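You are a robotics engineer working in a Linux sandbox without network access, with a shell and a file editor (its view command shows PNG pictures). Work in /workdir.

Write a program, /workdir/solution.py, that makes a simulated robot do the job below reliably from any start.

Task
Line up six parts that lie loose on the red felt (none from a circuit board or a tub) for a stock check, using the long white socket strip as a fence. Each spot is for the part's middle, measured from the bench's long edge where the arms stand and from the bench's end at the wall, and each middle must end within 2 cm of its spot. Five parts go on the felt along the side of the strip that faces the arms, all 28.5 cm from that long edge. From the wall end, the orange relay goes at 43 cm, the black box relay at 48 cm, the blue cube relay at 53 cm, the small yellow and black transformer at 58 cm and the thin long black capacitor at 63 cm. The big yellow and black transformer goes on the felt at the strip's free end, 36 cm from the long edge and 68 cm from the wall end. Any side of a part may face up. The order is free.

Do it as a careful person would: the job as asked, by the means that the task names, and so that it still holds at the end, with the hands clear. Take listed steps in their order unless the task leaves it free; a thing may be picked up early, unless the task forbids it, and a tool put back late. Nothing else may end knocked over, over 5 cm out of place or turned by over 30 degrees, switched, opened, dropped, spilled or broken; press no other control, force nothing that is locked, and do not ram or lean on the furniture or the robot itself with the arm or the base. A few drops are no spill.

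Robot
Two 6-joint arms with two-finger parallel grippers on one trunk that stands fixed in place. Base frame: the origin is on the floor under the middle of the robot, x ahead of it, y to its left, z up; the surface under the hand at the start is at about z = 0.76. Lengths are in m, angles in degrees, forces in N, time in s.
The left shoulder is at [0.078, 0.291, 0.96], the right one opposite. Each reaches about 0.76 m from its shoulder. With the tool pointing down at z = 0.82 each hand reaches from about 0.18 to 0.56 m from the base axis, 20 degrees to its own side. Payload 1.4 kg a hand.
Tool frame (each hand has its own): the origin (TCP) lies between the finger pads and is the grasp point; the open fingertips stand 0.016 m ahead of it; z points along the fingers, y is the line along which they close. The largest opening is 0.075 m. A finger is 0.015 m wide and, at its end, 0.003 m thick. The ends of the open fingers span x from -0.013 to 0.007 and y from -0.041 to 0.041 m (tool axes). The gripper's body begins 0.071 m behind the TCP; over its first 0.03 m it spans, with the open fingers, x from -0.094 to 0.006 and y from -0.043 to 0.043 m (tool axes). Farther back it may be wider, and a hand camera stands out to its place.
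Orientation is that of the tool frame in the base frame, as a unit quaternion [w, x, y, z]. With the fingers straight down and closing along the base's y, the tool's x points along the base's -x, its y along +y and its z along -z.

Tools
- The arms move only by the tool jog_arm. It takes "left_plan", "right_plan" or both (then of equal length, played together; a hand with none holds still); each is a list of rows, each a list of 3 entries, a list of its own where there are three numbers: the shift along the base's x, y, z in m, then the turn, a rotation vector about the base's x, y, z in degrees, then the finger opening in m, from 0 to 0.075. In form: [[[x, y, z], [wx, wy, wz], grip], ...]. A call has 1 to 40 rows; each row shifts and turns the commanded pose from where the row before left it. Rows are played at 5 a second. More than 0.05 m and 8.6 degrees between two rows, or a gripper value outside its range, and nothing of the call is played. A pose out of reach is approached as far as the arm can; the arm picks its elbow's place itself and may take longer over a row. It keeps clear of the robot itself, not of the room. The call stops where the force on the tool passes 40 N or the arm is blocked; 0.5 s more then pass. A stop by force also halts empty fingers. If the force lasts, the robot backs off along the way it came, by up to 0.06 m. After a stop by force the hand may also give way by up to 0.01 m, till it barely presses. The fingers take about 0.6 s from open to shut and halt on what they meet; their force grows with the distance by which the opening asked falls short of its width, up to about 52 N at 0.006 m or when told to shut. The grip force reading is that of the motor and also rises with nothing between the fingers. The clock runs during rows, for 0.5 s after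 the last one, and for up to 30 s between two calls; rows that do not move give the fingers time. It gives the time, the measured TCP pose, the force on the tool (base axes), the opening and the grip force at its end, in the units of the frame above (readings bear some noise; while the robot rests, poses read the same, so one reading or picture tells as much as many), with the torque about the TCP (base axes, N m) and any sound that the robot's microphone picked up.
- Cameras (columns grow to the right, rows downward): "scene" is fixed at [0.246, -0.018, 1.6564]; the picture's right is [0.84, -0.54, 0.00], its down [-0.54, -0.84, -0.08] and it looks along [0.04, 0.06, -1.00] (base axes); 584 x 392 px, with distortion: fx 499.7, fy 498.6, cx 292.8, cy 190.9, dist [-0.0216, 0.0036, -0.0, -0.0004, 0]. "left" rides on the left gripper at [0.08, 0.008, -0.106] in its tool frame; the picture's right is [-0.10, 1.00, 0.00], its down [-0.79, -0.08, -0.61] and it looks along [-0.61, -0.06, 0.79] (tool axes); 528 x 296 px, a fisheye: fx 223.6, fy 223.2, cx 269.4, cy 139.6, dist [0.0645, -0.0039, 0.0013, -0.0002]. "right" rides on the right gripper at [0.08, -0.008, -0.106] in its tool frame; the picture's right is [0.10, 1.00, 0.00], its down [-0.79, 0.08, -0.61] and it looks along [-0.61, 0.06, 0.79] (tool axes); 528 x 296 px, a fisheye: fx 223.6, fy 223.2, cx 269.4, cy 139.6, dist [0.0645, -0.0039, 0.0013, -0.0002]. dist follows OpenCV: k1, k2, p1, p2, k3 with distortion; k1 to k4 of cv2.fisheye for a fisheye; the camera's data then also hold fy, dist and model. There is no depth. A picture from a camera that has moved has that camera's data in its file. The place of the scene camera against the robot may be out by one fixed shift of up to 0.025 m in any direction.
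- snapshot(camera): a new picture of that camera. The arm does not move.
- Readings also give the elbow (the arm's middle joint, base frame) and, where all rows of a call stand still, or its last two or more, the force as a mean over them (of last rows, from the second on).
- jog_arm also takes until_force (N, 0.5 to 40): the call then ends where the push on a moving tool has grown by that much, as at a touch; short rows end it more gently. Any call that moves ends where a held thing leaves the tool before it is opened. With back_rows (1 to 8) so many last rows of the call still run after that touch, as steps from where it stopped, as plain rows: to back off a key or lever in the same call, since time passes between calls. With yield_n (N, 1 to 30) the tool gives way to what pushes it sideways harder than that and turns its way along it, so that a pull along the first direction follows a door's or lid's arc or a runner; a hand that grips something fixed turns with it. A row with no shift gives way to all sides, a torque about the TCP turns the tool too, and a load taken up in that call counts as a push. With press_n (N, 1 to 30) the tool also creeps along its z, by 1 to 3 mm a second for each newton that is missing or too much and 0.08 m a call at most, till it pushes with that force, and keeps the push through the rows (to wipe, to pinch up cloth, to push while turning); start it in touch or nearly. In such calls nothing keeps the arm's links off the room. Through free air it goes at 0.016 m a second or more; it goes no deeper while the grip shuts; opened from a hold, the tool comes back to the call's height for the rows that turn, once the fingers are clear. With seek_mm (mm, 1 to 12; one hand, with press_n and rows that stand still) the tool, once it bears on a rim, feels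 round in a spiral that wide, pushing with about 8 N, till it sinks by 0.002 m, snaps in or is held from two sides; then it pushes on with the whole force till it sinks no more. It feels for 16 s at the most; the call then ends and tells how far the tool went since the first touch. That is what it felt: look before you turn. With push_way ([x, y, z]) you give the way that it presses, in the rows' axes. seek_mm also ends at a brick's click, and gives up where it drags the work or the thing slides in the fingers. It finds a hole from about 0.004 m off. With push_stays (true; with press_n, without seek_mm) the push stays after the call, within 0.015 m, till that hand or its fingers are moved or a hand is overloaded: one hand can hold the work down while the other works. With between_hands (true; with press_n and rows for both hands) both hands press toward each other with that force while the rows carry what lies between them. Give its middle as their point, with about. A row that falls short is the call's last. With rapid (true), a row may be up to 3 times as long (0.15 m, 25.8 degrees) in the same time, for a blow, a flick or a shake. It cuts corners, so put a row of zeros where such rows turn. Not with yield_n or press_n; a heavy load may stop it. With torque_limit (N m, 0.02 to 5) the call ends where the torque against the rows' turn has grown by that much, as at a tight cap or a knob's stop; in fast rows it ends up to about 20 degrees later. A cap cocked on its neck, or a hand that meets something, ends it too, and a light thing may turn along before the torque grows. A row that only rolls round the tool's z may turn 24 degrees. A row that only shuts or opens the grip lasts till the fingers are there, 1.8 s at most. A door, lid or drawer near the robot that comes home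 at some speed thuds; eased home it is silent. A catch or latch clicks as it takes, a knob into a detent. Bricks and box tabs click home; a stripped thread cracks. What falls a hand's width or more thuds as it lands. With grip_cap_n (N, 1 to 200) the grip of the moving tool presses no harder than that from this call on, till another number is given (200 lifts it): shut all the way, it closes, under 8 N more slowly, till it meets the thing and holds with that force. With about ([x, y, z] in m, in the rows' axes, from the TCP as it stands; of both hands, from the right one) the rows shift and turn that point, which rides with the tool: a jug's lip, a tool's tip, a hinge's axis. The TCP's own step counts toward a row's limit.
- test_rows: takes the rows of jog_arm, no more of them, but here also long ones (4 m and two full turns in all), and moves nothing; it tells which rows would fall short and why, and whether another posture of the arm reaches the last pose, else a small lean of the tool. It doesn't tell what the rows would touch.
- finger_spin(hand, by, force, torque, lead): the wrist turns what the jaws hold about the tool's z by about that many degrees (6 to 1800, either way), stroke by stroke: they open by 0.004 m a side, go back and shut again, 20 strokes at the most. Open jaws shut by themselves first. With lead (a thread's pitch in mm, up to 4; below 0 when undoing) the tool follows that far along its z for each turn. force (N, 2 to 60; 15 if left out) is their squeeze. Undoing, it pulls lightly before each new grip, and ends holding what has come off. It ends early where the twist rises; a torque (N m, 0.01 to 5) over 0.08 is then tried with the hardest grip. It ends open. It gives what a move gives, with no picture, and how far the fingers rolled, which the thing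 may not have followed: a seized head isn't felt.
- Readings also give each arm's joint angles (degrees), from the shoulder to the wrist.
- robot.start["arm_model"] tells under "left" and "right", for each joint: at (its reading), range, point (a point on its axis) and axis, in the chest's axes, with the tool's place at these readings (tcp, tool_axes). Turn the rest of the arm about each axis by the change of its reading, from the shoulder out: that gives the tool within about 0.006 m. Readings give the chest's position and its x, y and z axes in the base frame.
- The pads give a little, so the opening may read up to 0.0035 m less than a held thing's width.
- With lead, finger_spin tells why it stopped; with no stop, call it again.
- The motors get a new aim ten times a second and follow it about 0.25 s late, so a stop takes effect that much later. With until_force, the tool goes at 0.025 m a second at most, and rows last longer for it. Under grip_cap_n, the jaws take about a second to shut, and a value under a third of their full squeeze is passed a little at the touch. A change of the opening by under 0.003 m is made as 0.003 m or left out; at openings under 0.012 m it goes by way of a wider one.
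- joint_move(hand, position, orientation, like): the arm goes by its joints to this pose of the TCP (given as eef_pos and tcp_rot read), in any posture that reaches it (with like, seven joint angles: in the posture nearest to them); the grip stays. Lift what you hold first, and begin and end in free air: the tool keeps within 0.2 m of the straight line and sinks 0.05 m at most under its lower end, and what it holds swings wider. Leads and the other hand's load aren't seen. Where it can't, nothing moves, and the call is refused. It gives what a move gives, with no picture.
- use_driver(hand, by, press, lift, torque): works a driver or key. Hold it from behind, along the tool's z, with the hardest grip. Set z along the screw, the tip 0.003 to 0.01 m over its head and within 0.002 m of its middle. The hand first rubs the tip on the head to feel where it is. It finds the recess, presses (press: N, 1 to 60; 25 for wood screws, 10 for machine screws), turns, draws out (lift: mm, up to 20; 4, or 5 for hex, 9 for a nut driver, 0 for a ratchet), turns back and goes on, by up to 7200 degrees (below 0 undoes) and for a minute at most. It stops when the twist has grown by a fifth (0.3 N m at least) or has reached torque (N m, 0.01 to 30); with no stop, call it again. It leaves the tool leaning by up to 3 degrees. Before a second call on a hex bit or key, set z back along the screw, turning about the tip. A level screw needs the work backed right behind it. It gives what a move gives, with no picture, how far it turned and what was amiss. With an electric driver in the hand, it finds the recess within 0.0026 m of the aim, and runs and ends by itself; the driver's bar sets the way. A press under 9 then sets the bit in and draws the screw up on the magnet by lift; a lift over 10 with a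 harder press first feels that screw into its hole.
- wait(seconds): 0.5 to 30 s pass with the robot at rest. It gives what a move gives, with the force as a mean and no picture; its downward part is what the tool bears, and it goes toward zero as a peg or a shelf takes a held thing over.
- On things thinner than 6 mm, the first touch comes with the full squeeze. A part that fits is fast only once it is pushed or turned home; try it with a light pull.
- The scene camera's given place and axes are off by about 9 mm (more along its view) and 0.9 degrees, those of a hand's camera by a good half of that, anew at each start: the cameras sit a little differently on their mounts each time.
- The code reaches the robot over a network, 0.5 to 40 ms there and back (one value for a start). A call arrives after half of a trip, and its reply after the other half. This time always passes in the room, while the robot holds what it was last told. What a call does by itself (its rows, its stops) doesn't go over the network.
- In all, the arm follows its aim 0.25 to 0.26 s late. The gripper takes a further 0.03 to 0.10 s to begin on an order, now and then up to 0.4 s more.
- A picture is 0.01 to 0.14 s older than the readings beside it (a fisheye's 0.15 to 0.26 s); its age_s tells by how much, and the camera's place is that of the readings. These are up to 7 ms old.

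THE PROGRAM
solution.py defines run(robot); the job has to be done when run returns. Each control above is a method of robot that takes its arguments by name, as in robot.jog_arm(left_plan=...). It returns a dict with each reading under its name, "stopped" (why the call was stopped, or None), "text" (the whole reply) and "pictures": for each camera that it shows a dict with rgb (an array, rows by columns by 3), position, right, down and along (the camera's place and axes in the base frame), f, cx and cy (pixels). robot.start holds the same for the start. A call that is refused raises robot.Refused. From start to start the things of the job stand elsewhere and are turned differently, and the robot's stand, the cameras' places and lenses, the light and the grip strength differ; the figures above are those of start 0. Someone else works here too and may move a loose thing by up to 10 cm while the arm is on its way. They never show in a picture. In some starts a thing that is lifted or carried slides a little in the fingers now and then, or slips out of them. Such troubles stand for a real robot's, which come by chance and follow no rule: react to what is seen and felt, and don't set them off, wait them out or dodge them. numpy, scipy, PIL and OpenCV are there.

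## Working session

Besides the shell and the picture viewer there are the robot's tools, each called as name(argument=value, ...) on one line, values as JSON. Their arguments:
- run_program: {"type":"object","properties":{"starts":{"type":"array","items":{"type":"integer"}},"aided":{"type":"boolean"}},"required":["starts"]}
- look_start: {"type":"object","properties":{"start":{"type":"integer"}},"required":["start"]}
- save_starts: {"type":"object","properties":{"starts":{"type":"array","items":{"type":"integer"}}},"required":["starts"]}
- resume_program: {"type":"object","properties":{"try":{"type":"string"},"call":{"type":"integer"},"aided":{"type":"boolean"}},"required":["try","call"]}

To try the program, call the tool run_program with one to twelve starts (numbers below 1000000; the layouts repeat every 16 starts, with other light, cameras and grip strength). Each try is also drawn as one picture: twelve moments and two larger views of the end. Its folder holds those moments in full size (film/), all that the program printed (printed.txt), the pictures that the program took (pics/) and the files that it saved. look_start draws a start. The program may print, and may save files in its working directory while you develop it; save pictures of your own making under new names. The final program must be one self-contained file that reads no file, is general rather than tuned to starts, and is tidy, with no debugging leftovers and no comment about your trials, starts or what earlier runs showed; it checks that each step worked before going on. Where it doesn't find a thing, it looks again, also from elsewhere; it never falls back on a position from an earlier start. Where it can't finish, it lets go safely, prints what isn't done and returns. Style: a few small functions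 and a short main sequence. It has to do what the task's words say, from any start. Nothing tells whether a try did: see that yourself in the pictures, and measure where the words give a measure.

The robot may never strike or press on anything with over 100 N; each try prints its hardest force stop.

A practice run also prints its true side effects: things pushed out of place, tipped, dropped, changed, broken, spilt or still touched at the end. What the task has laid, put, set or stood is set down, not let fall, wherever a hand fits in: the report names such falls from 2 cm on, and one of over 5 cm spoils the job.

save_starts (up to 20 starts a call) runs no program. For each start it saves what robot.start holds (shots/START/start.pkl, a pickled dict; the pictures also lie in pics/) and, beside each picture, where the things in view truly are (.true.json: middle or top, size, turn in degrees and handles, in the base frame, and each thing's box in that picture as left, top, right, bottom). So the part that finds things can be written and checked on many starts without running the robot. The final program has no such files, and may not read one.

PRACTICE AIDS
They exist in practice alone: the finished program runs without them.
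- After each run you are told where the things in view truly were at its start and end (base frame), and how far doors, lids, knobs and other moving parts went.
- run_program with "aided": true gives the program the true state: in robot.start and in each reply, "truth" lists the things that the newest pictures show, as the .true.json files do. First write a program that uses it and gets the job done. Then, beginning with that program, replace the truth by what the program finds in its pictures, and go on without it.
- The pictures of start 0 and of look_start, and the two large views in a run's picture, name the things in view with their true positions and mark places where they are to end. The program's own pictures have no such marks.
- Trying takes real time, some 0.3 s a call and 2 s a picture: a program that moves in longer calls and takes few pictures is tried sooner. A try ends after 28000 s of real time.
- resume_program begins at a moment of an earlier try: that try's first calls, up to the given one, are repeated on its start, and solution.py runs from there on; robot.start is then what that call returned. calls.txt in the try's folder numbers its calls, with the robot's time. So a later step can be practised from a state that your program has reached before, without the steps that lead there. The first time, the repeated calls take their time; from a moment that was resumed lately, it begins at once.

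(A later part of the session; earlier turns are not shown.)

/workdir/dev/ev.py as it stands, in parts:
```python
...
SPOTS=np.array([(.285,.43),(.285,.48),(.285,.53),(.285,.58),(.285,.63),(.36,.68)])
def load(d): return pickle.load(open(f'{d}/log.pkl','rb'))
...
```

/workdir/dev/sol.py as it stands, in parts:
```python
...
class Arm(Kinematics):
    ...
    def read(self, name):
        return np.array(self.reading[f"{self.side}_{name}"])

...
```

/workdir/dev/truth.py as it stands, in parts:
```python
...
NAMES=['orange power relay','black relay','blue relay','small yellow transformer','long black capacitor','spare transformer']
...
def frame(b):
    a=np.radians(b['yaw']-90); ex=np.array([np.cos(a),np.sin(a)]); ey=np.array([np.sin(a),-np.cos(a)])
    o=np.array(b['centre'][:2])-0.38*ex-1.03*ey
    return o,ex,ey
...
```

run_program(starts=[33,34,36,37,38,40,46,47], aided=true)

```text
start 33: the program ran to its end; ended at 396 s after 218 calls; force stops 0; side effects: none; picture: runs/009_start33/film.png
truly, at the start (base frame, m): orange power relay middle [0.329, 0.26, 0.77], turned 148.0 degrees; repair bench middle [0.62, -0.39, 0.745], turned 90.0 degrees; blue relay middle [0.266, 0.124, 0.767], turned 104.0 degrees; small yellow transformer middle [0.42, 0.078, 0.767], turned 160.0 degrees; black relay middle [0.44, 0.16, 0.767], turned 90.0 degrees; long black capacitor middle [0.4, 0.02, 0.766], turned -180.0 degrees; spare transformer middle [0.445, -0.078, 0.775], turned -28.0 degrees; yellow box capacitor middle [0.398, -0.18, 0.77], turned 90.0 degrees; brown can capacitor middle [0.38, -0.212, 0.77], turned 90.0 degrees; blue box capacitor middle [0.437, -0.168, 0.77], turned 90.0 degrees; yellow taped choke middle [0.404,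 -0.21, 0.77], turned 90.0 degrees; bench mains switch middle [0.6, 0.301, 0.797], turned to -12.0 degrees (shut -12.0, open 12.0); green power supply board middle [0.42, -0.22, 0.769], turned 90.0 degrees; soldering iron plug middle [0.608, 0.04, 0.804], turned 90.0 degrees; cross screwdriver middle [0.28, -0.4, 0.775], turned 90.0 degrees; solder wire reel middle [0.598, -0.237, 0.774], turned 70.0 degrees
truly, at the end (base frame, m): orange power relay middle [0.526, 0.207, 0.77], turned 88.0 degrees; repair bench middle [0.62, -0.39, 0.745], turned 90.0 degrees; blue relay middle [0.526, 0.107, 0.767], turned 180.0 degrees; small yellow transformer middle [0.523, 0.055, 0.767], turned -90.0 degrees; black relay middle [0.523, 0.157, 0.767], turned -180.0 degrees; long black capacitor middle [0.524, 0.006, 0.766], turned -92.0 degrees; spare transformer middle [0.598, -0.047, 0.775], turned 75.0 degrees; cross screwdriver middle [0.28, -0.4, 0.775], turned 90.0 degrees; brown can capacitor middle [0.38, -0.212, 0.77], turned 90.0 degrees; yellow taped choke middle [0.404, -0.21, 0.77], turned 90.0 degrees; yellow box capacitor middle [0.398, -0.18, 0.77], turned 90.0 degrees; green power supply board middle [0.42, -0.22, 0.769], turned 90.0 degrees; blue box capacitor middle [0.437, -0.168, 0.77], turned 90.0 degrees; black flux brush middle [0.52, -0.378, 0.764], turned 93.0 degrees; bench mains switch middle [0.6, 0.301, 0.797], turned to -12.0 degrees (shut -12.0, open 12.0); solder wire reel middle [0.598, -0.237, 0.774], turned 70.0 degrees
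truly, parts that move: bench mains switch turns from -12 (shut) to 12 (open) degrees: -12 at the start, -12 to -12 on the way, -12 at the end; third right parts cabinet drawer slides from 0 (shut) to 125 (open) mm: 0 at the start, 0 to 0 on the way, 0 at the end; bottom right parts cabinet drawer slides from 0 (shut) to 125 (open) mm: 0 at the start, 0 to 0 on the way, 0 at the end; second right parts cabinet drawer slides from 0 (shut) to 125 (open) mm: 0 at the start, 0 to 0 on the way, 0 at the end; multimeter dial turns from 0 (shut) to 180 (open) degrees: 0 at the start, 0 to 0 on the way, 0 at the end
calls 218 views 36 transfers 7 stops 4 robot 396s real 427s

start 34: the program ran to its end; ended at 391 s after 217 calls; force stops 0; side effects: none; picture: runs/009_start34/film.png
truly, at the start (base frame, m): orange power relay middle [0.359, 0.203, 0.77], turned -143.0 degrees; repair bench middle [0.62, -0.44, 0.745], turned 90.0 degrees; blue relay middle [0.374, 0.013, 0.767], turned -120.0 degrees; small yellow transformer middle [0.493, 0.006, 0.767], turned 159.0 degrees; black relay middle [0.44, 0.11, 0.767], turned 90.0 degrees; long black capacitor middle [0.4, -0.03, 0.766], turned -180.0 degrees; spare transformer middle [0.471, -0.156, 0.775], turned -131.0 degrees; blue disc varistor middle [0.373, -0.234, 0.77], turned 90.0 degrees; yellow box capacitor middle [0.398, -0.23, 0.77], turned 90.0 degrees; blue box capacitor middle [0.437, -0.218, 0.77], turned 90.0 degrees; brown can capacitor middle [0.38, -0.262, 0.77], turned 90.0 degrees; yellow taped choke middle [0.404, -0.26, 0.77], turned 90.0 degrees; green power supply board middle [0.42, -0.27, 0.769], turned 90.0 degrees; soldering iron plug middle [0.608, -0.01,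 0.804], turned 90.0 degrees; bench mains switch middle [0.6, 0.251, 0.797], turned to -12.0 degrees (shut -12.0, open 12.0); solder wire reel middle [0.598, -0.287, 0.774], turned 70.0 degrees
truly, at the end (base frame, m): orange power relay middle [0.523, 0.154, 0.77], turned -89.0 degrees; repair bench middle [0.62, -0.44, 0.745], turned 90.0 degrees; blue relay middle [0.522, 0.053, 0.767], turned -90.0 degrees; small yellow transformer middle [0.518, 0.008, 0.767], turned 105.0 degrees; black relay middle [0.521, 0.106, 0.767], turned 91.0 degrees; long black capacitor middle [0.52, -0.042, 0.766], turned 90.0 degrees; spare transformer middle [0.596, -0.09, 0.775], turned -15.0 degrees; brown can capacitor middle [0.38, -0.262, 0.77], turned 90.0 degrees; blue disc varistor middle [0.373, -0.234, 0.77], turned 90.0 degrees; yellow taped choke middle [0.404, -0.26, 0.77], turned 90.0 degrees; yellow box capacitor middle [0.398, -0.23, 0.77], turned 90.0 degrees; green power supply board middle [0.42, -0.27, 0.769], turned 90.0 degrees; cross screwdriver middle [0.28, -0.45, 0.775], turned 90.0 degrees; blue box capacitor middle [0.437, -0.218, 0.77], turned 90.0 degrees; black flux brush middle [0.519, -0.428, 0.764], turned 93.0 degrees; bench mains switch middle [0.6, 0.251, 0.797], turned to -12.0 degrees (shut -12.0, open 12.0)
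truly, parts that move: bench mains switch turns from -12 (shut) to 12 (open) degrees: -12 at the start, -12 to -12 on the way, -12 at the end; third right parts cabinet drawer slides from 0 (shut) to 125 (open) mm: 0 at the start, 0 to 0 on the way, 0 at the end; bottom right parts cabinet drawer slides from 0 (shut) to 125 (open) mm: 0 at the start, 0 to 0 on the way, 0 at the end; second right parts cabinet drawer slides from 0 (shut) to 125 (open) mm: 0 at the start, 0 to 0 on the way, 0 at the end; top right parts cabinet drawer slides from 0 (shut) to 125 (open) mm: 0 at the start, 0 to 0 on the way, 0 at the end; brass wool slides from 0 (shut) to 14 (open) mm: -0 at the start, -0 to -0 on the way, -0 at the end
calls 217 views 38 transfers 7 stops 4 robot 391s real 443s

start 36: the program ran to its end; ended at 442 s after 261 calls; force stops 0; side effects: none; picture: runs/009_start36/film.png
truly, at the start (base frame, m): orange power relay middle [0.324, 0.127, 0.77], turned -108.0 degrees; repair bench middle [0.62, -0.39, 0.745], turned 90.0 degrees; blue relay middle [0.324, 0.046, 0.767], turned -139.0 degrees; small yellow transformer middle [0.429, 0.043, 0.767], turned -2.0 degrees; black relay middle [0.44, 0.16, 0.767], turned 90.0 degrees; long black capacitor middle [0.4, 0.02, 0.766], turned -180.0 degrees; spare transformer middle [0.567, -0.053, 0.775], turned 18.0 degrees; blue disc varistor middle [0.373, -0.184, 0.77], turned 90.0 degrees; yellow box capacitor middle [0.398, -0.18, 0.77], turned 90.0 degrees; brown can capacitor middle [0.38, -0.212, 0.77], turned 90.0 degrees; yellow taped choke middle [0.404, -0.21, 0.77], turned 90.0 degrees; blue box capacitor middle [0.437, -0.168, 0.77], turned 90.0 degrees; green power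 supply board middle [0.42, -0.22, 0.769], turned 90.0 degrees; bench mains switch middle [0.6, 0.301, 0.797], turned to -12.0 degrees (shut -12.0, open 12.0); soldering iron plug middle [0.608, 0.04, 0.804], turned 90.0 degrees; cross screwdriver middle [0.28, -0.4, 0.775], turned 90.0 degrees
truly, at the end (base frame, m): orange power relay middle [0.52, 0.206, 0.77], turned -90.0 degrees; repair bench middle [0.62, -0.39, 0.745], turned 90.0 degrees; blue relay middle [0.519, 0.108, 0.767], turned -89.0 degrees; small yellow transformer middle [0.522, 0.061, 0.767], turned 0.0 degrees; black relay middle [0.523, 0.158, 0.767], turned -180.0 degrees; long black capacitor middle [0.522, 0.013, 0.766], turned 105.0 degrees; spare transformer middle [0.592, -0.039, 0.775], turned 75.0 degrees; cross screwdriver middle [0.28, -0.4, 0.775], turned 90.0 degrees; brown can capacitor middle [0.38, -0.212, 0.77], turned 90.0 degrees; yellow taped choke middle [0.404, -0.21, 0.77], turned 90.0 degrees; yellow box capacitor middle [0.398, -0.18, 0.77], turned 90.0 degrees; green power supply board middle [0.42, -0.22, 0.769], turned 90.0 degrees; blue box capacitor middle [0.437, -0.168, 0.77], turned 90.0 degrees; black flux brush middle [0.52, -0.378, 0.764], turned 93.0 degrees; bench mains switch middle [0.6, 0.301, 0.797], turned to -12.0 degrees (shut -12.0, open 12.0); solder wire reel middle [0.598, -0.237, 0.774], turned 70.0 degrees
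truly, parts that move: bench mains switch turns from -12 (shut) to 12 (open) degrees: -12 at the start, -12 to -12 on the way, -12 at the end; bottom right parts cabinet drawer slides from 0 (shut) to 125 (open) mm: 0 at the start, 0 to 0 on the way, 0 at the end; third right parts cabinet drawer slides from 0 (shut) to 125 (open) mm: 0 at the start, 0 to 0 on the way, 0 at the end; second right parts cabinet drawer slides from 0 (shut) to 125 (open) mm: 0 at the start, 0 to 0 on the way, 0 at the end; multimeter dial turns from 0 (shut) to 180 (open) degrees: 0 at the start, 0 to 0 on the way, 0 at the end
calls 261 views 39 transfers 9 stops 10 robot 442s real 472s

start 37: the program ran to its end; ended at 348 s after 193 calls; force stops 0; side effects: none; picture: runs/009_start37/film.png
truly, at the start (base frame, m): orange power relay middle [0.341, 0.112, 0.77], turned -13.0 degrees; repair bench middle [0.57, -0.44, 0.745], turned 90.0 degrees; blue relay middle [0.255, -0.014, 0.767], turned 109.0 degrees; small yellow transformer middle [0.414, 0.028, 0.767], turned -27.0 degrees; black relay middle [0.39, 0.11, 0.767], turned 90.0 degrees; long black capacitor middle [0.35, -0.03, 0.766], turned -180.0 degrees; spare transformer middle [0.543, -0.116, 0.775], turned -3.0 degrees; blue disc varistor middle [0.323, -0.234, 0.77], turned 90.0 degrees; yellow box capacitor middle [0.348, -0.23, 0.77], turned 90.0 degrees; blue box capacitor middle [0.387, -0.218, 0.77], turned 90.0 degrees; brown can capacitor middle [0.33, -0.262, 0.77], turned 90.0 degrees; yellow taped choke middle [0.354, -0.26, 0.77], turned 90.0 degrees; green power supply board middle [0.37, -0.27, 0.769], turned 90.0 degrees; bench mains switch middle [0.55, 0.251, 0.797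], turned to -12.0 degrees (shut -12.0, open 12.0); soldering iron plug middle [0.558, -0.01, 0.804], turned 90.0 degrees; solder wire reel middle [0.548, -0.287, 0.774], turned 70.0 degrees
truly, at the end (base frame, m): orange power relay middle [0.474, 0.157, 0.77], turned 1.0 degrees; repair bench middle [0.57, -0.44, 0.745], turned 90.0 degrees; blue relay middle [0.471, 0.058, 0.767], turned -180.0 degrees; small yellow transformer middle [0.469, 0.014, 0.767], turned -90.0 degrees; black relay middle [0.476, 0.11, 0.767], turned -180.0 degrees; long black capacitor middle [0.474, -0.035, 0.766], turned 91.0 degrees; spare transformer middle [0.547, -0.09, 0.775], turned 1.0 degrees; brown can capacitor middle [0.33, -0.262, 0.77], turned 90.0 degrees; yellow taped choke middle [0.354, -0.26, 0.77], turned 90.0 degrees; yellow box capacitor middle [0.348, -0.23, 0.77], turned 90.0 degrees; green power supply board middle [0.37, -0.27, 0.769], turned 90.0 degrees; blue box capacitor middle [0.387, -0.218, 0.77], turned 90.0 degrees; cross screwdriver middle [0.23, -0.45, 0.775], turned 90.0 degrees; black flux brush middle [0.47, -0.428, 0.764], turned 93.0 degrees; bench mains switch middle [0.55, 0.251, 0.797], turned to -12.0 degrees (shut -12.0, open 12.0); solder wire reel middle [0.548, -0.287, 0.774], turned 70.0 degrees
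truly, parts that move: bench mains switch turns from -12 (shut) to 12 (open) degrees: -12 at the start, -12 to -12 on the way, -12 at the end; bottom right parts cabinet drawer slides from 0 (shut) to 125 (open) mm: 0 at the start, 0 to 0 on the way, 0 at the end; third right parts cabinet drawer slides from 0 (shut) to 125 (open) mm: 0 at the start, 0 to 0 on the way, 0 at the end; second right parts cabinet drawer slides from 0 (shut) to 125 (open) mm: 0 at the start, 0 to 0 on the way, 0 at the end; top right parts cabinet drawer slides from 0 (shut) to 125 (open) mm: 0 at the start, 0 to 0 on the way, 0 at the end
calls 193 views 34 transfers 6 stops 1 robot 348s real 388s

start 38: the program ran to its end; ended at 369 s after 204 calls; force stops 0; side effects: none; picture: runs/009_start38/film.png
truly, at the start (base frame, m): orange power relay middle [0.3, 0.176, 0.77], turned 106.0 degrees; repair bench middle [0.62, -0.44, 0.745], turned 90.0 degrees; blue relay middle [0.329, 0.062, 0.767], turned 72.0 degrees; small yellow transformer middle [0.449, 0.015, 0.767], turned 101.0 degrees; black relay middle [0.44, 0.11, 0.767], turned 90.0 degrees; long black capacitor middle [0.4, -0.03, 0.766], turned -180.0 degrees; spare transformer middle [0.444, -0.077, 0.775], turned -86.0 degrees; yellow box capacitor middle [0.398, -0.23, 0.77], turned 90.0 degrees; brown can capacitor middle [0.38, -0.262, 0.77], turned 90.0 degrees; blue box capacitor middle [0.437, -0.218, 0.77], turned 90.0 degrees; yellow taped choke middle [0.404, -0.26, 0.77], turned 90.0 degrees; green power supply board middle [0.42, -0.27, 0.769], turned 90.0 degrees; bench mains switch middle [0.6, 0.251, 0.797], turned to -12.0 degrees (shut -12.0, open 12.0); soldering iron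 plug middle [0.608, -0.01, 0.804], turned 90.0 degrees; cross screwdriver middle [0.28, -0.45, 0.775], turned 90.0 degrees
truly, at the end (base frame, m): orange power relay middle [0.521, 0.164, 0.77], turned 175.0 degrees; repair bench middle [0.62, -0.44, 0.745], turned 90.0 degrees; blue relay middle [0.522, 0.059, 0.767], turned 90.0 degrees; small yellow transformer middle [0.523, 0.01, 0.767], turned 90.0 degrees; black relay middle [0.527, 0.107, 0.767], turned 90.0 degrees; long black capacitor middle [0.522, -0.036, 0.766], turned 89.0 degrees; spare transformer middle [0.6, -0.093, 0.775], turned -28.0 degrees; brown can capacitor middle [0.38, -0.262, 0.77], turned 90.0 degrees; yellow taped choke middle [0.404, -0.26, 0.77], turned 90.0 degrees; yellow box capacitor middle [0.398, -0.23, 0.77], turned 90.0 degrees; green power supply board middle [0.42, -0.27, 0.769], turned 90.0 degrees; cross screwdriver middle [0.28, -0.45, 0.775], turned 90.0 degrees; blue box capacitor middle [0.437, -0.218, 0.77], turned 90.0 degrees; black flux brush middle [0.52, -0.428, 0.764], turned 93.0 degrees; bench mains switch middle [0.6, 0.251, 0.797], turned to -12.0 degrees (shut -12.0, open 12.0); solder wire reel middle [0.598, -0.287, 0.774], turned 70.0 degrees
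truly, parts that move: bench mains switch turns from -12 (shut) to 12 (open) degrees: -12 at the start, -12 to -12 on the way, -12 at the end; bottom right parts cabinet drawer slides from 0 (shut) to 125 (open) mm: 0 at the start, 0 to 0 on the way, 0 at the end; third right parts cabinet drawer slides from 0 (shut) to 125 (open) mm: 0 at the start, 0 to 0 on the way, 0 at the end; second right parts cabinet drawer slides from 0 (shut) to 125 (open) mm: 0 at the start, 0 to 0 on the way, 0 at the end; multimeter dial turns from 0 (shut) to 180 (open) degrees: 0 at the start, 0 to 0 on the way, 0 at the end; top right parts cabinet drawer slides from 0 (shut) to 125 (open) mm: 0 at the start, 0 to 0 on the way, 0 at the end; brass wool slides from 0 (shut) to 14 (open) mm: -0 at the start, -0 to -0 on the way, -0 at the end
calls 204 views 34 transfers 7 stops 1 robot 369s real 424s

start 40: the program ran to its end; ended at 381 s after 206 calls; force stops 0; side effects: none; picture: runs/009_start40/film.png
truly, at the start (base frame, m): orange power relay middle [0.203, 0.203, 0.77], turned 146.0 degrees; repair bench middle [0.785, 0.092, 0.745], turned 135.0 degrees; blue relay middle [0.267, 0.206, 0.767], turned 65.0 degrees; small yellow transformer middle [0.35, 0.269, 0.767], turned 61.0 degrees; black relay middle [0.269, 0.354, 0.767], turned 135.0 degrees; long black capacitor middle [0.339, 0.226, 0.766], turned -135.0 degrees; spare transformer middle [0.491, 0.264, 0.775], turned -87.0 degrees; bench mains switch middle [0.282, 0.566, 0.797], turned to -12.0 degrees (shut -12.0, open 12.0); soldering iron plug middle [0.472, 0.387, 0.804], turned 135.0 degrees; blue disc varistor middle [0.465, 0.063, 0.77], turned 135.0 degrees; yellow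 box capacitor middle [0.479, 0.083, 0.77], turned 135.0 degrees; brown can capacitor middle [0.489, 0.048, 0.77], turned 135.0 degrees; yellow taped choke middle [0.505, 0.066, 0.77], turned 135.0 degrees; blue box capacitor middle [0.499, 0.119, 0.77], turned 135.0 degrees; green power supply board middle [0.523, 0.071, 0.769], turned 135.0 degrees; multimeter dial middle [0.467, 0.651, 0.795], turned to 0.0 degrees (shut 0.0, open 180.0)
truly, at the end (base frame, m): orange power relay middle [0.289, 0.446, 0.77], turned -132.0 degrees; repair bench middle [0.785, 0.092, 0.745], turned 135.0 degrees; blue relay middle [0.374, 0.38, 0.767], turned 44.0 degrees; small yellow transformer middle [0.403, 0.341, 0.767], turned 135.0 degrees; black relay middle [0.33, 0.41, 0.767], turned -135.0 degrees; long black capacitor middle [0.438, 0.306, 0.766], turned -45.0 degrees; spare transformer middle [0.529, 0.318, 0.775], turned -120.0 degrees; soldering iron plug middle [0.472, 0.387, 0.804], turned 135.0 degrees; bench mains switch middle [0.282, 0.566, 0.797], turned to -12.0 degrees (shut -12.0, open 12.0); blue box capacitor middle [0.499, 0.119, 0.77], turned 135.0 degrees; yellow box capacitor middle [0.479, 0.083, 0.77], turned 135.0 degrees; blue disc varistor middle [0.465, 0.063, 0.77], turned 135.0 degrees; cross screwdriver middle [0.552, -0.156, 0.775], turned 135.0 degrees; yellow taped choke middle [0.505, 0.066, 0.77], turned 135.0 degrees; brown can capacitor middle [0.489, 0.048, 0.77], turned 135.0 degrees; green power supply board middle [0.523, 0.071, 0.769], turned 135.0 degrees
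truly, parts that move: bench mains switch turns from -12 (shut) to 12 (open) degrees: -12 at the start, -12 to -12 on the way, -12 at the end; multimeter dial turns from 0 (shut) to 180 (open) degrees: 0 at the start, 0 to 0 on the way, 0 at the end
calls 206 views 40 transfers 6 stops 0 robot 381s real 406s

start 46: the program ran to its end; ended at 423 s after 224 calls; force stops 0; side effects: none; picture: runs/009_start46/film.png
truly, at the start (base frame, m): orange power relay middle [0.263, 0.158, 0.77], turned -39.0 degrees; repair bench middle [0.52, -0.39, 0.745], turned 90.0 degrees; blue relay middle [0.219, 0.079, 0.767], turned -64.0 degrees; small yellow transformer middle [0.35, 0.091, 0.767], turned -37.0 degrees; black relay middle [0.34, 0.16, 0.767], turned 90.0 degrees; long black capacitor middle [0.3, 0.02, 0.766], turned -180.0 degrees; spare transformer middle [0.321, -0.068, 0.775], turned 162.0 degrees; blue disc varistor middle [0.273, -0.184, 0.77], turned 90.0 degrees; yellow box capacitor middle [0.298, -0.18, 0.77], turned 90.0 degrees; blue box capacitor middle [0.337, -0.168, 0.77], turned 90.0 degrees; brown can capacitor middle [0.28, -0.212, 0.77], turned 90.0 degrees; yellow taped choke middle [0.304, -0.21, 0.77], turned 90.0 degrees; green power supply board middle [0.32, -0.22, 0.769], turned 90.0 degrees; bench mains switch middle [0.5, 0.301, 0.797], turned to -12.0 degrees (shut -12.0, open 12.0); soldering iron plug middle [0.508, 0.04, 0.804], turned 90.0 degrees; solder wire reel middle [0.498, -0.237, 0.774], turned 70.0 degrees
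truly, at the end (base frame, m): orange power relay middle [0.427, 0.212, 0.77], turned 91.0 degrees; repair bench middle [0.52, -0.39, 0.745], turned 90.0 degrees; blue relay middle [0.424, 0.112, 0.767], turned 135.0 degrees; small yellow transformer middle [0.423, 0.062, 0.767], turned 92.0 degrees; black relay middle [0.427, 0.161, 0.767], turned -164.0 degrees; long black capacitor middle [0.424, 0.019, 0.766], turned 90.0 degrees; spare transformer middle [0.499, -0.04, 0.775], turned 179.0 degrees; brown can capacitor middle [0.28, -0.212, 0.77], turned 90.0 degrees; yellow taped choke middle [0.304, -0.21, 0.77], turned 90.0 degrees; green power supply board middle [0.32, -0.22, 0.769], turned 90.0 degrees; blue disc varistor middle [0.273, -0.184, 0.77], turned 90.0 degrees; yellow box capacitor middle [0.298, -0.18, 0.77], turned 90.0 degrees; blue box capacitor middle [0.337, -0.168, 0.77], turned 90.0 degrees; cross screwdriver middle [0.18, -0.4, 0.775], turned 90.0 degrees; black flux brush middle [0.419, -0.378, 0.764], turned 93.0 degrees; bench mains switch middle [0.5, 0.301, 0.797], turned to -12.0 degrees (shut -12.0, open 12.0)
truly, parts that move: bench mains switch turns from -12 (shut) to 12 (open) degrees: -12 at the start, -12 to -12 on the way, -12 at the end; multimeter dial turns from 0 (shut) to 180 (open) degrees: 0 at the start, 0 to 0 on the way, 0 at the end; bottom right parts cabinet drawer slides from 0 (shut) to 125 (open) mm: 0 at the start, 0 to 0 on the way, 0 at the end; brass wool slides from 0 (shut) to 14 (open) mm: -0 at the start, -0 to -0 on the way, -0 at the end; tweezers leg turns from 0 (shut) to 5 (open) degrees: -0 at the start, -0 to -0 on the way, -0 at the end; second right parts cabinet drawer slides from 0 (shut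) to 125 (open) mm: 0 at the start, 0 to 0 on the way, 0 at the end
calls 224 views 38 transfers 7 stops 0 robot 423s real 483s

start 47: the program ran to its end; ended at 368 s after 203 calls; force stops 0; side effects: none; picture: runs/009_start47/film.png
truly, at the start (base frame, m): orange power relay middle [0.234, 0.236, 0.77], turned 54.0 degrees; repair bench middle [0.52, -0.39, 0.745], turned 90.0 degrees; blue relay middle [0.185, 0.131, 0.767], turned -117.0 degrees; small yellow transformer middle [0.32, 0.096, 0.767], turned 14.0 degrees; black relay middle [0.34, 0.16, 0.767], turned 90.0 degrees; long black capacitor middle [0.3, 0.02, 0.766], turned -180.0 degrees; spare transformer middle [0.356, -0.11, 0.775], turned 166.0 degrees; bench mains switch middle [0.5, 0.301, 0.797], turned to -12.0 degrees (shut -12.0, open 12.0); yellow box capacitor middle [0.298, -0.18, 0.77], turned 90.0 degrees; blue disc varistor middle [0.273, -0.184, 0.77], turned 90.0 degrees; blue box capacitor middle [0.337, -0.168, 0.77], turned 90.0 degrees; brown can capacitor middle [0.28, -0.212, 0.77], turned 90.0 degrees; yellow taped choke middle [0.304, -0.21, 0.77], turned 90.0 degrees; green power supply board middle [0.32, -0.22, 0.769], turned 90.0 degrees; soldering iron plug middle [0.508, 0.04, 0.804], turned 90.0 degrees; solder wire reel middle [0.498, -0.237, 0.774], turned 70.0 degrees
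truly, at the end (base frame, m): orange power relay middle [0.427, 0.207, 0.77], turned 102.0 degrees; repair bench middle [0.52, -0.39, 0.745], turned 90.0 degrees; blue relay middle [0.426, 0.111, 0.767], turned 135.0 degrees; small yellow transformer middle [0.426, 0.06, 0.767], turned 90.0 degrees; black relay middle [0.424, 0.159, 0.767], turned 180.0 degrees; long black capacitor middle [0.423, 0.013, 0.766], turned 90.0 degrees; spare transformer middle [0.495, -0.039, 0.775], turned -179.0 degrees; brown can capacitor middle [0.28, -0.212, 0.77], turned 90.0 degrees; yellow taped choke middle [0.304, -0.21, 0.77], turned 90.0 degrees; green power supply board middle [0.32, -0.22, 0.769], turned 90.0 degrees; blue disc varistor middle [0.273, -0.184, 0.77], turned 90.0 degrees; yellow box capacitor middle [0.298, -0.18, 0.77], turned 90.0 degrees; cross screwdriver middle [0.18, -0.4, 0.775], turned 90.0 degrees; blue box capacitor middle [0.337, -0.168, 0.77], turned 90.0 degrees; black flux brush middle [0.42, -0.378, 0.764], turned 93.0 degrees; bench mains switch middle [0.5, 0.301, 0.797], turned to -12.0 degrees (shut -12.0, open 12.0)
truly, parts that move: bench mains switch turns from -12 (shut) to 12 (open) degrees: -12 at the start, -12 to -12 on the way, -12 at the end; multimeter dial turns from 0 (shut) to 180 (open) degrees: 0 at the start, 0 to 0 on the way, 0 at the end; bottom right parts cabinet drawer slides from 0 (shut) to 125 (open) mm: 0 at the start, 0 to 0 on the way, 0 at the end
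calls 203 views 37 transfers 6 stops 0 robot 368s real 419s
```

```bash
cd /workdir/dev; ls ../runs/009_start33 ../runs/009_start33/film | head -40; cat truth.py; cat ev.py; cat carry.py
```

```text
../runs/009_start33:
calls.txt
events.txt
film
film.png
log.pkl
pics
printed.txt
solution.py

../runs/009_start33/film:
00_0s.png
01_20s.png
02_47s.png
03_64s.png
04_85s.png
05_115s.png
06_152s.png
07_184s.png
08_237s.png
09_282s.png
10_352s.png
11_396s.png
import json,pickle,numpy as np
NAMES=['orange power relay','black relay','blue relay','small yellow transformer','long black capacitor','spare transformer']
def things(i):
    th={}
    for c in ['scene','left','right']:
        for t in json.load(open(f'/workdir/shots/{i}/pics/000_{c}.true.json'))['things']:
            th[t['name']]=t
    return th
def frame(b):
    a=np.radians(b['yaw']-90); ex=np.array([np.cos(a),np.sin(a)]); ey=np.array([np.sin(a),-np.cos(a)])
    o=np.array(b['centre'][:2])-0.38*ex-1.03*ey
    return o,ex,ey
def load(i): return pickle.load(open(f'/workdir/shots/{i}/start.pkl','rb'))
import pickle,sys,numpy as np,glob,re
from truth import NAMES,frame
np.set_printoptions(precision=1,suppress=True,linewidth=200)
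SPOTS=np.array([(.285,.43),(.285,.48),(.285,.53),(.285,.58),(.285,.63),(.36,.68)])
def load(d): return pickle.load(open(f'{d}/log.pkl','rb'))
def track(d):
    start,log=load(d); last={}
    for k,(n,kw,r) in enumerate([('s',{},start)]+log):
        t=r.get('truth')
        if isinstance(t,dict): t=t.get('things')
        for th in t or []:
            if th['name'] in NAMES:
                v=np.r_[np.array(th['centre'])*1000,th['yaw'],th.get('tilt',0)]
                if th['name'] not in last or np.abs(v-last[th['name']]).max()>0.6:
                    yield k,th['name'],v,n
                    last[th['name']]=v
if __name__=='__main__':
    for k,n,v,c in track('/workdir/runs/'+sys.argv[1]):
        if len(sys.argv)<3 or sys.argv[2] in n: print(k,c,n,v)
import sys,numpy as np,glob,os
from ev import *
for d in sys.argv[1:]:
    print(os.path.basename(d))
    seq={}
    for k,n,v,c in track(d): seq.setdefault(n,[]).append((k,v))
    for n,s in seq.items():
        z0=s[0][1][2]
        print('  ',n[:10],' '.join(f"{k}:{v[2]-z0:.0f}"+(f"(t{v[4]:.0f})" if abs(v[4]-s[0][1][4])>8 else '') for k,v in s[1:]))
```

```bash
cd /workdir/dev; cat > res.py <<'EOF'
# end errors (aided runs): true uv error per part, and estimate-minus-truth
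import sys,glob,os,re
from ev import *
for d in sorted(glob.glob(f'/workdir/runs/{sys.argv[1]}*')):
    start,log=load(d); th={}
    for r in [start]+[x[2] for x in log]:
        for t in r.get('truth') or []: th[t['name']]=t
    ev=open(d+'/events.txt').read(); fin=[re.findall(r'array\(\[(.*?)\]\)',l) for l in ev.split('\n') if '] final' in l]
    est=np.array([[float(x) for x in f[1].split(',')] if f else [np.nan]*2 for f in fin])
    if not th: print(os.path.basename(d),'est',np.linalg.norm(est,axis=1).round()); continue
    o,ex,ey=frame(th['repair bench']); E=np.array([[(th[n]['centre'][:2]-o)@ex,(th[n]['centre'][:2]-o)@ey] for n in NAMES])-SPOTS; E*=1000
    print(os.path.basename(d),'err',np.linalg.norm(E,axis=1).round().astype(int),'est-true',(est-E).mean(0),'sd',(est-E).std(0),'tilt',[round(th[n].get('tilt',0)) for n in NAMES],'fails',ev.count('transfer False'),ev.count('line_up_on None'),ev.count('lower False'))
EOF
python res.py 009; grep -h -B1 -A1 STOPPED ../runs/009_start3[346]/events.txt | cut -c1-175 | sed 's/the force on the tool changed.*//' | head -70
```

```text
009_start33 err [3 4 3 5 4 7] est-true [ 0.5 -3.1] sd [1.1 1.6] tilt [0, 0, 0, 0, 90, 0] fails 0 0 1
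009_start34 err [6 6 8 7 5 4] est-true [ 3.4 -1.4] sd [3.  1.9] tilt [0, 0, 0, 0, 90, 0] fails 1 0 1
009_start36 err [6 3 6 3 4 8] est-true [2.8 1.7] sd [0.9 2. ] tilt [0, 0, 0, 0, 90, 0] fails 0 0 1
009_start37 err [3 1 4 7 5 3] est-true [1.5 3.6] sd [0.9 1.6] tilt [0, 0, 0, 0, 90, 0] fails 0 0 0
009_start38 err [6 4 3 2 5 3] est-true [0.1 2.5] sd [1.  1.4] tilt [0, 0, 0, 0, 90, 0] fails 1 0 0
009_start40 err [ 6  4 10  4  3  9] est-true [-2.  -0.1] sd [1.5 1.3] tilt [0, 0, 0, 0, 90, 0] fails 0 0 0
009_start46 err [3 2 2 3 9 1] est-true [-0.9  5.6] sd [1.6 0.6] tilt [0, 0, 0, 0, 90, 0] fails 0 0 0
009_start47 err [4 1 1 1 4 5] est-true [-0.   3.7] sd [2.2 0.5] tilt [0, 0, 0, 0, 90, 0] fails 0 0 0
[ 91 t 166.1]       * move right [598, -53, 803] [75, 45, 0] ok=True miss [-2.1 -0.1 -0.6] rot 0.5 F [ 5.5  1.6 -0.6] open 27.8
[ 92 t 167.2]         STOPPED jog_arm stopped in row 1 (right hand): 
[ 92 t 167.2]       * move right [598, -53, 788] [75, 45, 0] ok=False miss [-3.2 -1.  12.3] rot 0.7 F [-0.9 -1.3 -0.7] open 27.8
[ 93 t 168.4]         STOPPED jog_arm stopped in row 3 (right hand): 
[ 93 t 168.4]       * move right [598, -53, 788] [75, 45, 0] ok=False miss [-5.7 -2.7  5.1] rot 1.5 F [ 2.7  0.4 -0.4] open 27.8
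--
[135 t 248.6]       * move right [598, -53, 803] [75, 45, 0] ok=True miss [-1.1  0.1 -2.4] rot 0.5 F [0.7 0.2 0.8] open 27.8
[136 t 249.6]         STOPPED jog_arm stopped in row 3 (right hand): 
[136 t 249.6]       * move right [598, -53, 788] [75, 45, 0] ok=False miss [-3.9 -1.6  7.8] rot 1.2 F [-3.2 -1.  -0.5] open 27.8
[137 t 251.1]         STOPPED jog_arm stopped in row 4 (right hand): 
[137 t 251.1]       * move right [598, -53, 788] [75, 45, 0] ok=False miss [-0.1  0.2  4.7] rot 0.3 F [-0.4  0.1 -0.4] open 27.8
--
[ 94 t 170.9]       * move right [597, -104, 803] [75, 45, 0] ok=False miss [-1.7 -1.4 -6. ] rot 0.8 F [-7.3 -0.1  1. ] open 35.7
[ 95 t 171.9]         STOPPED jog_arm stopped in row 2 (right hand): 
[ 95 t 171.9]       * move right [597, -104, 788] [75, 45, 0] ok=False miss [-2.4  0.2  9.2] rot 0.4 F [ 0.  -0.4 -0.7] open 35.7
[ 96 t 173.0]         STOPPED jog_arm stopped in row 3 (right hand): 
[ 96 t 173.0]       * move right [597, -104, 788] [75, 45, 0] ok=False miss [-0.1  0.4  8.9] rot 0.2 F [-4.1  0.6 -0.2] open 35.7
--
[135 t 250.4]       * move right [521, -48, 795] [0, 20, 0] ok=True miss [ 1.9 -1.2  1.6] rot 0.3 F [-0.1 -0.4  2.1] open 11.2
[136 t 251.9]         STOPPED jog_arm stopped in row 5 (right hand): 
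[136 t 251.9]       * move right [521, -48, 780] [0, 20, 0] ok=False miss [-2.7 -2.2  1.8] rot 0.9 F [1.3 0.3 0.7] open 11.2
[137 t 253.1]         STOPPED jog_arm stopped in row 2 (right hand): 
[137 t 253.1]       * move right [521, -48, 780] [0, 20, 0] ok=False miss [-0.3  0.1  5. ] rot 0.4 F [ 1.9  1.2 -0.6] open 11.2
--
[186 t 329.0]       * move right [595, -59, 804] [55, 40, 0] ok=True miss [ 0.2 -0.7  1.5] rot 0.2 F [-1.1  0.6  1.3] open 44.7
[187 t 331.2]         STOPPED jog_arm stopped in row 6 (right hand): 
[187 t 331.2]       * move right [595, -59, 789] [55, 40, 0] ok=False miss [-0.5  0.4 -3.3] rot 0.3 F [-2.3 -0.5  0.3] open 44.7
--
[193 t 339.9]       * move right [595, -54, 804] [60, 40, 0] ok=True miss [-0.3 -1.8 -0.6] rot 0.2 F [1.2 1.2 1.2] open 27.7
[194 t 341.1]         STOPPED jog_arm stopped in row 3 (right hand): 
[194 t 341.1]       * move right [595, -54, 789] [60, 40, 0] ok=False miss [-3.3 -0.8  2.3] rot 1.0 F [3.1 0.3 0.2] open 27.7
[195 t 342.3]         STOPPED jog_arm stopped in row 3 (right hand): 
[195 t 342.3]       * move right [595, -54, 789] [60, 40, 0] ok=False miss [-3.3 -2.4  1.9] rot 1.2 F [-1.2  0.4  0.4] open 27.7
--
[210 t 363.8]       * move right [591, -58, 803] [60, 45, 0] ok=False miss [-3.2 -2.5 -3.9] rot 0.7 F [ 4.5  1.6 -0.9] open 42.5
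[211 t 365.6]         STOPPED jog_arm stopped in row 4 (right hand): 
[211 t 365.6]       * move right [591, -58, 788] [60, 45, 0] ok=False miss [-4.1 -0.5 -3.6] rot 1.1 F [ 1.3  0.4 -1.4] open 42.5
[212 t 366.9]         STOPPED jog_arm stopped in row 2 (right hand): 
[212 t 366.9]       * move right [591, -58, 788] [60, 45, 0] ok=False miss [-2.5 -1.9 -2.1] rot 0.8 F [ 0.1  0.1 -0.1] open 42.5
--
[217 t 375.0]       * move right [597, -55, 803] [75, 45, 0] ok=True miss [-2.1 -0.3  1. ] rot 0.2 F [-2.3  0.7  1. ] open 27.7
[218 t 376.0]         STOPPED jog_arm stopped in row 3 (right hand): 
[218 t 376.0]       * move right [597, -55, 788] [75, 45, 0] ok=False miss [-5.1 -0.5  5.7] rot 0.8 F [ 2.6  0.8 -1.1] open 27.7
[219 t 376.9]         STOPPED jog_arm stopped in row 2 (right hand): 
[219 t 376.9]       * move right [597, -55, 788] [75, 45, 0] ok=False miss [-8.6 -2.1  0.7] rot 1.6 F [-4.5 -1.2 -0.5] open 27.7
--
[240 t 411.6]       * move right [585, -58, 803] [75, 45, 0] ok=True miss [ 1.8 -1.5  0.2] rot 0.3 F [0.  0.5 1.7] open 44.9
[241 t 413.0]         STOPPED jog_arm stopped in row 5 (right hand): 
[241 t 413.0]       * move right [585, -58, 788] [75, 45, 0] ok=True miss [-1.   0.1  0.4] rot 0.1 F [ 4.   1.1 -0.1] open 44.9
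--
[248 t 422.0]       * move right [596, -56, 803] [75, 45, 0] ok=False miss [-2.  -1.8 -5.8] rot 0.9 F [ 1.1 -0.3  0. ] open 27.7
[249 t 423.1]         STOPPED jog_arm stopped in row 3 (right hand): 
[249 t 423.1]       * move right [596, -56, 788] [75, 45, 0] ok=False miss [-3.1 -3.1  0.4] rot 0.5 F [13.   3.4 -2.2] open 27.7
[250 t 424.2]         STOPPED jog_arm stopped in row 3 (right hand): 
[250 t 424.2]       * move right [596, -56, 788] [75, 45, 0] ok=False miss [-5.1 -0.1  0.5] rot 0.7 F [ 1.  -0.6 -0.7] open 27.7
```

```bash
cd /workdir/dev; for s in 33 34 36 38 46; do echo == $s; grep -E "\] +(transfer|-> transfer F|-> lower F|-> line_up_on None|count_parts|-> count)" ../runs/009_start$s/events.txt | cut -c1-150; python carry.py ../runs/009_start$s | tail -6; done
```

```text
== 33
[ 62 t 109.1]   transfer  <orange relay left cost 0.3 pick [325, 256, 780] [60, 20, 0] place [521, 207, 780] [0, 20, 0] w 29>
[ 82 t 146.1]   transfer  <big transformer right cost 4.6 pick [441, -79, 788] [-30, 45, 0] place [598, -53, 788] [75, 45, 0] w 27>
[ 93 t 168.4]     -> lower False
[103 t 188.6]   transfer  <black relay left cost 0.5 pick [439, 162, 780] [-95, 20, 0] place [521, 155, 780] [0, 20, 0] w 18>
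[124 t 229.4]   transfer  <big transformer right cost 3.7 pick [591, -61, 788] [75, 45, 0] place [598, -53, 788] [75, 45, 0] w 27>
[147 t 272.0]   transfer  <capacitor left cost 0.5 pick [397, 23, 780] [-90, 20, 0] place [520, 5, 780] [0, 20, 0] w 13>
[168 t 310.0]   transfer  <small transformer left cost 0.6 pick [420, 80, 780] [-110, 20, 0] place [521, 55, 780] [0, 20, 0] w 15>
[188 t 345.1]   transfer  <blue relay left cost 1.1 pick [263, 126, 780] [-75, 20, 0] place [521, 106, 780] [0, 20, 0] w 15>
[205 t 374.1] count_parts  0
[217 t 391.9] -> count_parts ()
   orange pow 69:38 70:37 71:15 72:0 73:0
   blue relay 194:1 195:40 196:38 197:21 198:1 199:1 200:0
   small yell 174:0 175:36 176:39 177:16 178:2 179:0 180:0
   black rela 110:0 111:36 112:39 113:17 114:0
   long black 155:0 156:38 157:41 158:17 159:3 160:0
   spare tran 88:0 89:32 90:36 91:13 92:12 93:4 94:0 131:0 132:23 133:38 134:40 135:12 136:6 137:3 138:0
== 34
[ 61 t 109.3]   transfer  <orange relay left cost 0.3 pick [359, 200, 780] [-50, 20, 0] place [522, 154, 780] [0, 20, 0] w 29>
[ 81 t 147.4]   transfer  <big transformer right cost 2.9 pick [466, -157, 788] [-40, 45, 0] place [597, -104, 788] [75, 45, 0] w 35>
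[ 96 t 173.0]     -> lower False
[106 t 191.4]   transfer  <blue relay left cost 0.2 pick [372, 11, 780] [-30, 20, 0] place [521, 53, 780] [0, 20, 0] w 16>
[126 t 230.1]   transfer  <capacitor right cost 0.5 pick [400, -37, 780] [90, 20, 0] place [521, -48, 780] [0, 20, 0] w 13>
[146 t 268.4]   transfer  <small transformer right cost 0.7 pick [495, -2, 780] [80, 25, 0] place [521, 2, 780] [15, 25, 0] w 15>
[166 t 305.8]   transfer  <black relay left cost 0.9 pick [440, 109, 780] [-90, 20, 0] place [522, 103, 780] [0, 20, 0] w 18>
[174 t 322.1]   -> transfer False
[178 t 326.5] count_parts  0
[190 t 345.1] -> count_parts ()
[193 t 352.0]   transfer  <black relay left cost 2.5 pick [445, 172, 780] [-5, 20, 0] place [522, 104, 780] [0, 20, 0] w 14>
[210 t 380.1] count_parts  25
[216 t 386.8] -> count_parts ()
   orange pow 67:0 68:34 69:36 70:16 71:0
   blue relay 112:0 113:31 114:38 115:14 116:1 117:0
   small yell 152:0 153:30 154:40 155:15 156:0 157:0
   black rela 169:0 170:0 199:0 200:33 201:38 202:14 203:0 204:0 205:0
   long black 132:0 133:33 134:40 135:17 136:2 137:5 138:0
   spare tran 88:0 89:31 90:37 91:14 92:27 93:16 94:1 95:0 96:0 97:0
== 36
[ 62 t 107.8]   transfer  <orange relay left cost 0.1 pick [323, 121, 780] [-15, 20, 0] place [520, 203, 780] [0, 20, 0] w 29>
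[ 82 t 144.7]   transfer  <blue relay left cost 0.3 pick [320, 41, 780] [-50, 20, 0] place [520, 104, 780] [0, 20, 0] w 16>
[101 t 181.0]   transfer  <black relay left cost 0.9 pick [438, 159, 780] [-90, 20, 0] place [520, 155, 780] [0, 20, 0] w 18>
[120 t 215.7]   transfer  <small transformer left cost 0.7 pick [427, 39, 780] [0, 20, 0] place [520, 56, 780] [0, 20, 0] w 12>
[141 t 254.6]   transfer  <capacitor right cost 1.6 pick [398, 8, 780] [90, 35, 0] place [518, 4, 780] [15, 35, 0] w 13>
[162 t 289.1]   transfer  <big transformer right cost 5.5 pick [565, -63, 789] [20, 40, 0] place [595, -57, 789] [60, 40, 0] w 27>
[182 t 320.4]   transfer  <big transformer right cost 11.5 pick [595, -59, 789] [55, 40, 0] place [595, -54, 789] [60, 40, 0] w 27>
[205 t 353.9]   transfer  <big transformer right cost 9.4 pick [591, -58, 788] [60, 45, 0] place [597, -55, 788] [75, 45, 0] w 27>
[219 t 376.9]     -> lower False
[225 t 383.7] count_parts  0
[232 t 394.4] -> count_parts ()
[236 t 403.0]   transfer  <big transformer right cost 12.0 pick [585, -58, 788] [75, 45, 0] place [596, -56, 788] [75, 45, 0] w 27>
[256 t 431.0] count_parts  25
[260 t 438.9] -> count_parts ()
   orange pow 68:0 69:32 70:37 71:15 72:0 73:0
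   blue relay 88:0 89:33 90:39 91:17 92:1 93:0
   small yell 126:0 127:32 128:43 129:16 130:0 131:0 132:0
   black rela 108:34 109:39 110:17 111:0 112:0
   long black 148:0 149:34 150:42 151:18 152:0 153:1 154:0
   spare tran 168:0 169:29 170:37 171:40 172:14 173:0 174:0 189:0 190:31 191:42 192:35 193:13 194:1 195:0 196:0 213:0 214:23 215:39 216:41 217:18 218:7 219:2 220:0 243:34 244:55 245:24 246:34 247:25 248:9 249:0 250:1 251:0
== 38
[ 63 t 110.1]   transfer  <blue relay left cost 0.1 pick [325, 66, 780] [-20, 20, 0] place [521, 63, 780] [0, 20, 0] w 16>
[ 83 t 148.9]   transfer  <orange relay left cost 1.2 pick [297, 182, 780] [-70, 20, 0] place [521, 167, 780] [0, 20, 0] w 25>
[102 t 184.1]   transfer  <small transformer left cost 0.1 pick [447, 18, 780] [10, 20, 0] place [521, 16, 780] [0, 20, 0] w 15>
[122 t 221.3]   transfer  <big transformer right cost 4.5 pick [439, -74, 789] [0, 35, 0] place [597, -96, 789] [60, 35, 0] w 35>
[143 t 259.1]   transfer  <black relay left cost 0.5 pick [439, 116, 780] [-90, 20, 0] place [521, 114, 780] [0, 20, 0] w 18>
[151 t 275.8]   -> transfer False
[159 t 291.3]   transfer  <capacitor right cost 0.5 pick [400, -31, 780] [90, 20, 0] place [521, -36, 780] [0, 20, 0] w 13>
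[181 t 330.6]   transfer  <black relay left cost 1.8 pick [454, 18, 780] [0, 20, 0] place [521, 113, 780] [0, 20, 0] w 14>
[197 t 357.9] count_parts  0
[203 t 365.0] -> count_parts ()
   orange pow 89:0 90:34 91:34 92:16 93:0 94:0
   blue relay 69:1 70:35 71:38 72:17 73:1 74:1 75:0
   small yell 108:0 109:29 110:42 111:16 112:1 113:0
   black rela 146:0 147:0 187:0 188:31 189:42 190:16 191:2 192:0
   long black 166:0 167:30 168:37 169:12 170:0 171:0
   spare tran 128:0 129:32 130:41 131:19 132:0 133:0 134:0
== 46
[ 63 t 113.2]   transfer  <big transformer right cost 1.7 pick [318, -63, 789] [70, 20, 0] place [498, -39, 789] [90, 20, 0] w 35>
[ 94 t 181.6]   transfer  <orange relay left cost 3.5 pick [263, 170, 780] [-130, 10, 0] place [420, 223, 780] [0, 10, 0] w 29>
[116 t 222.6]   transfer  <capacitor right cost 0.5 pick [298, 21, 780] [90, 20, 0] place [422, 21, 780] [0, 20, 0] w 13>
[138 t 265.7]   transfer  <small transformer left cost 0.7 pick [349, 98, 780] [-120, 20, 0] place [422, 70, 780] [0, 20, 0] w 15>
[157 t 302.2]   transfer  <black relay left cost 1.2 pick [339, 170, 780] [-90, 25, 0] place [422, 169, 780] [15, 25, 0] w 18>
[177 t 336.9]   transfer  <blue relay left cost 4.2 pick [215, 85, 781] [25, -10, 0] place [424, 121, 781] [-135, -10, 0] w 16>
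[197 t 379.9]   transfer  <big transformer right cost 5.7 pick [496, -42, 789] [95, 20, 0] place [499, -40, 789] [90, 20, 0] w 35>
[213 t 403.7] count_parts  0
[223 t 419.7] -> count_parts ()
   orange pow 102:35 103:33 104:15 105:0 107:0
   blue relay 184:39 185:34 186:20 187:2 188:0
   small yell 144:0 145:35 146:37 147:16 148:0
   black rela 164:1 165:34 166:37 167:16 168:1 169:0
   long black 123:0 124:31 125:37 126:17 127:0 129:0
   spare tran 71:32 72:35 73:14 74:0 75:0 76:0 203:0 204:37 205:38 206:21 207:3 208:0
```

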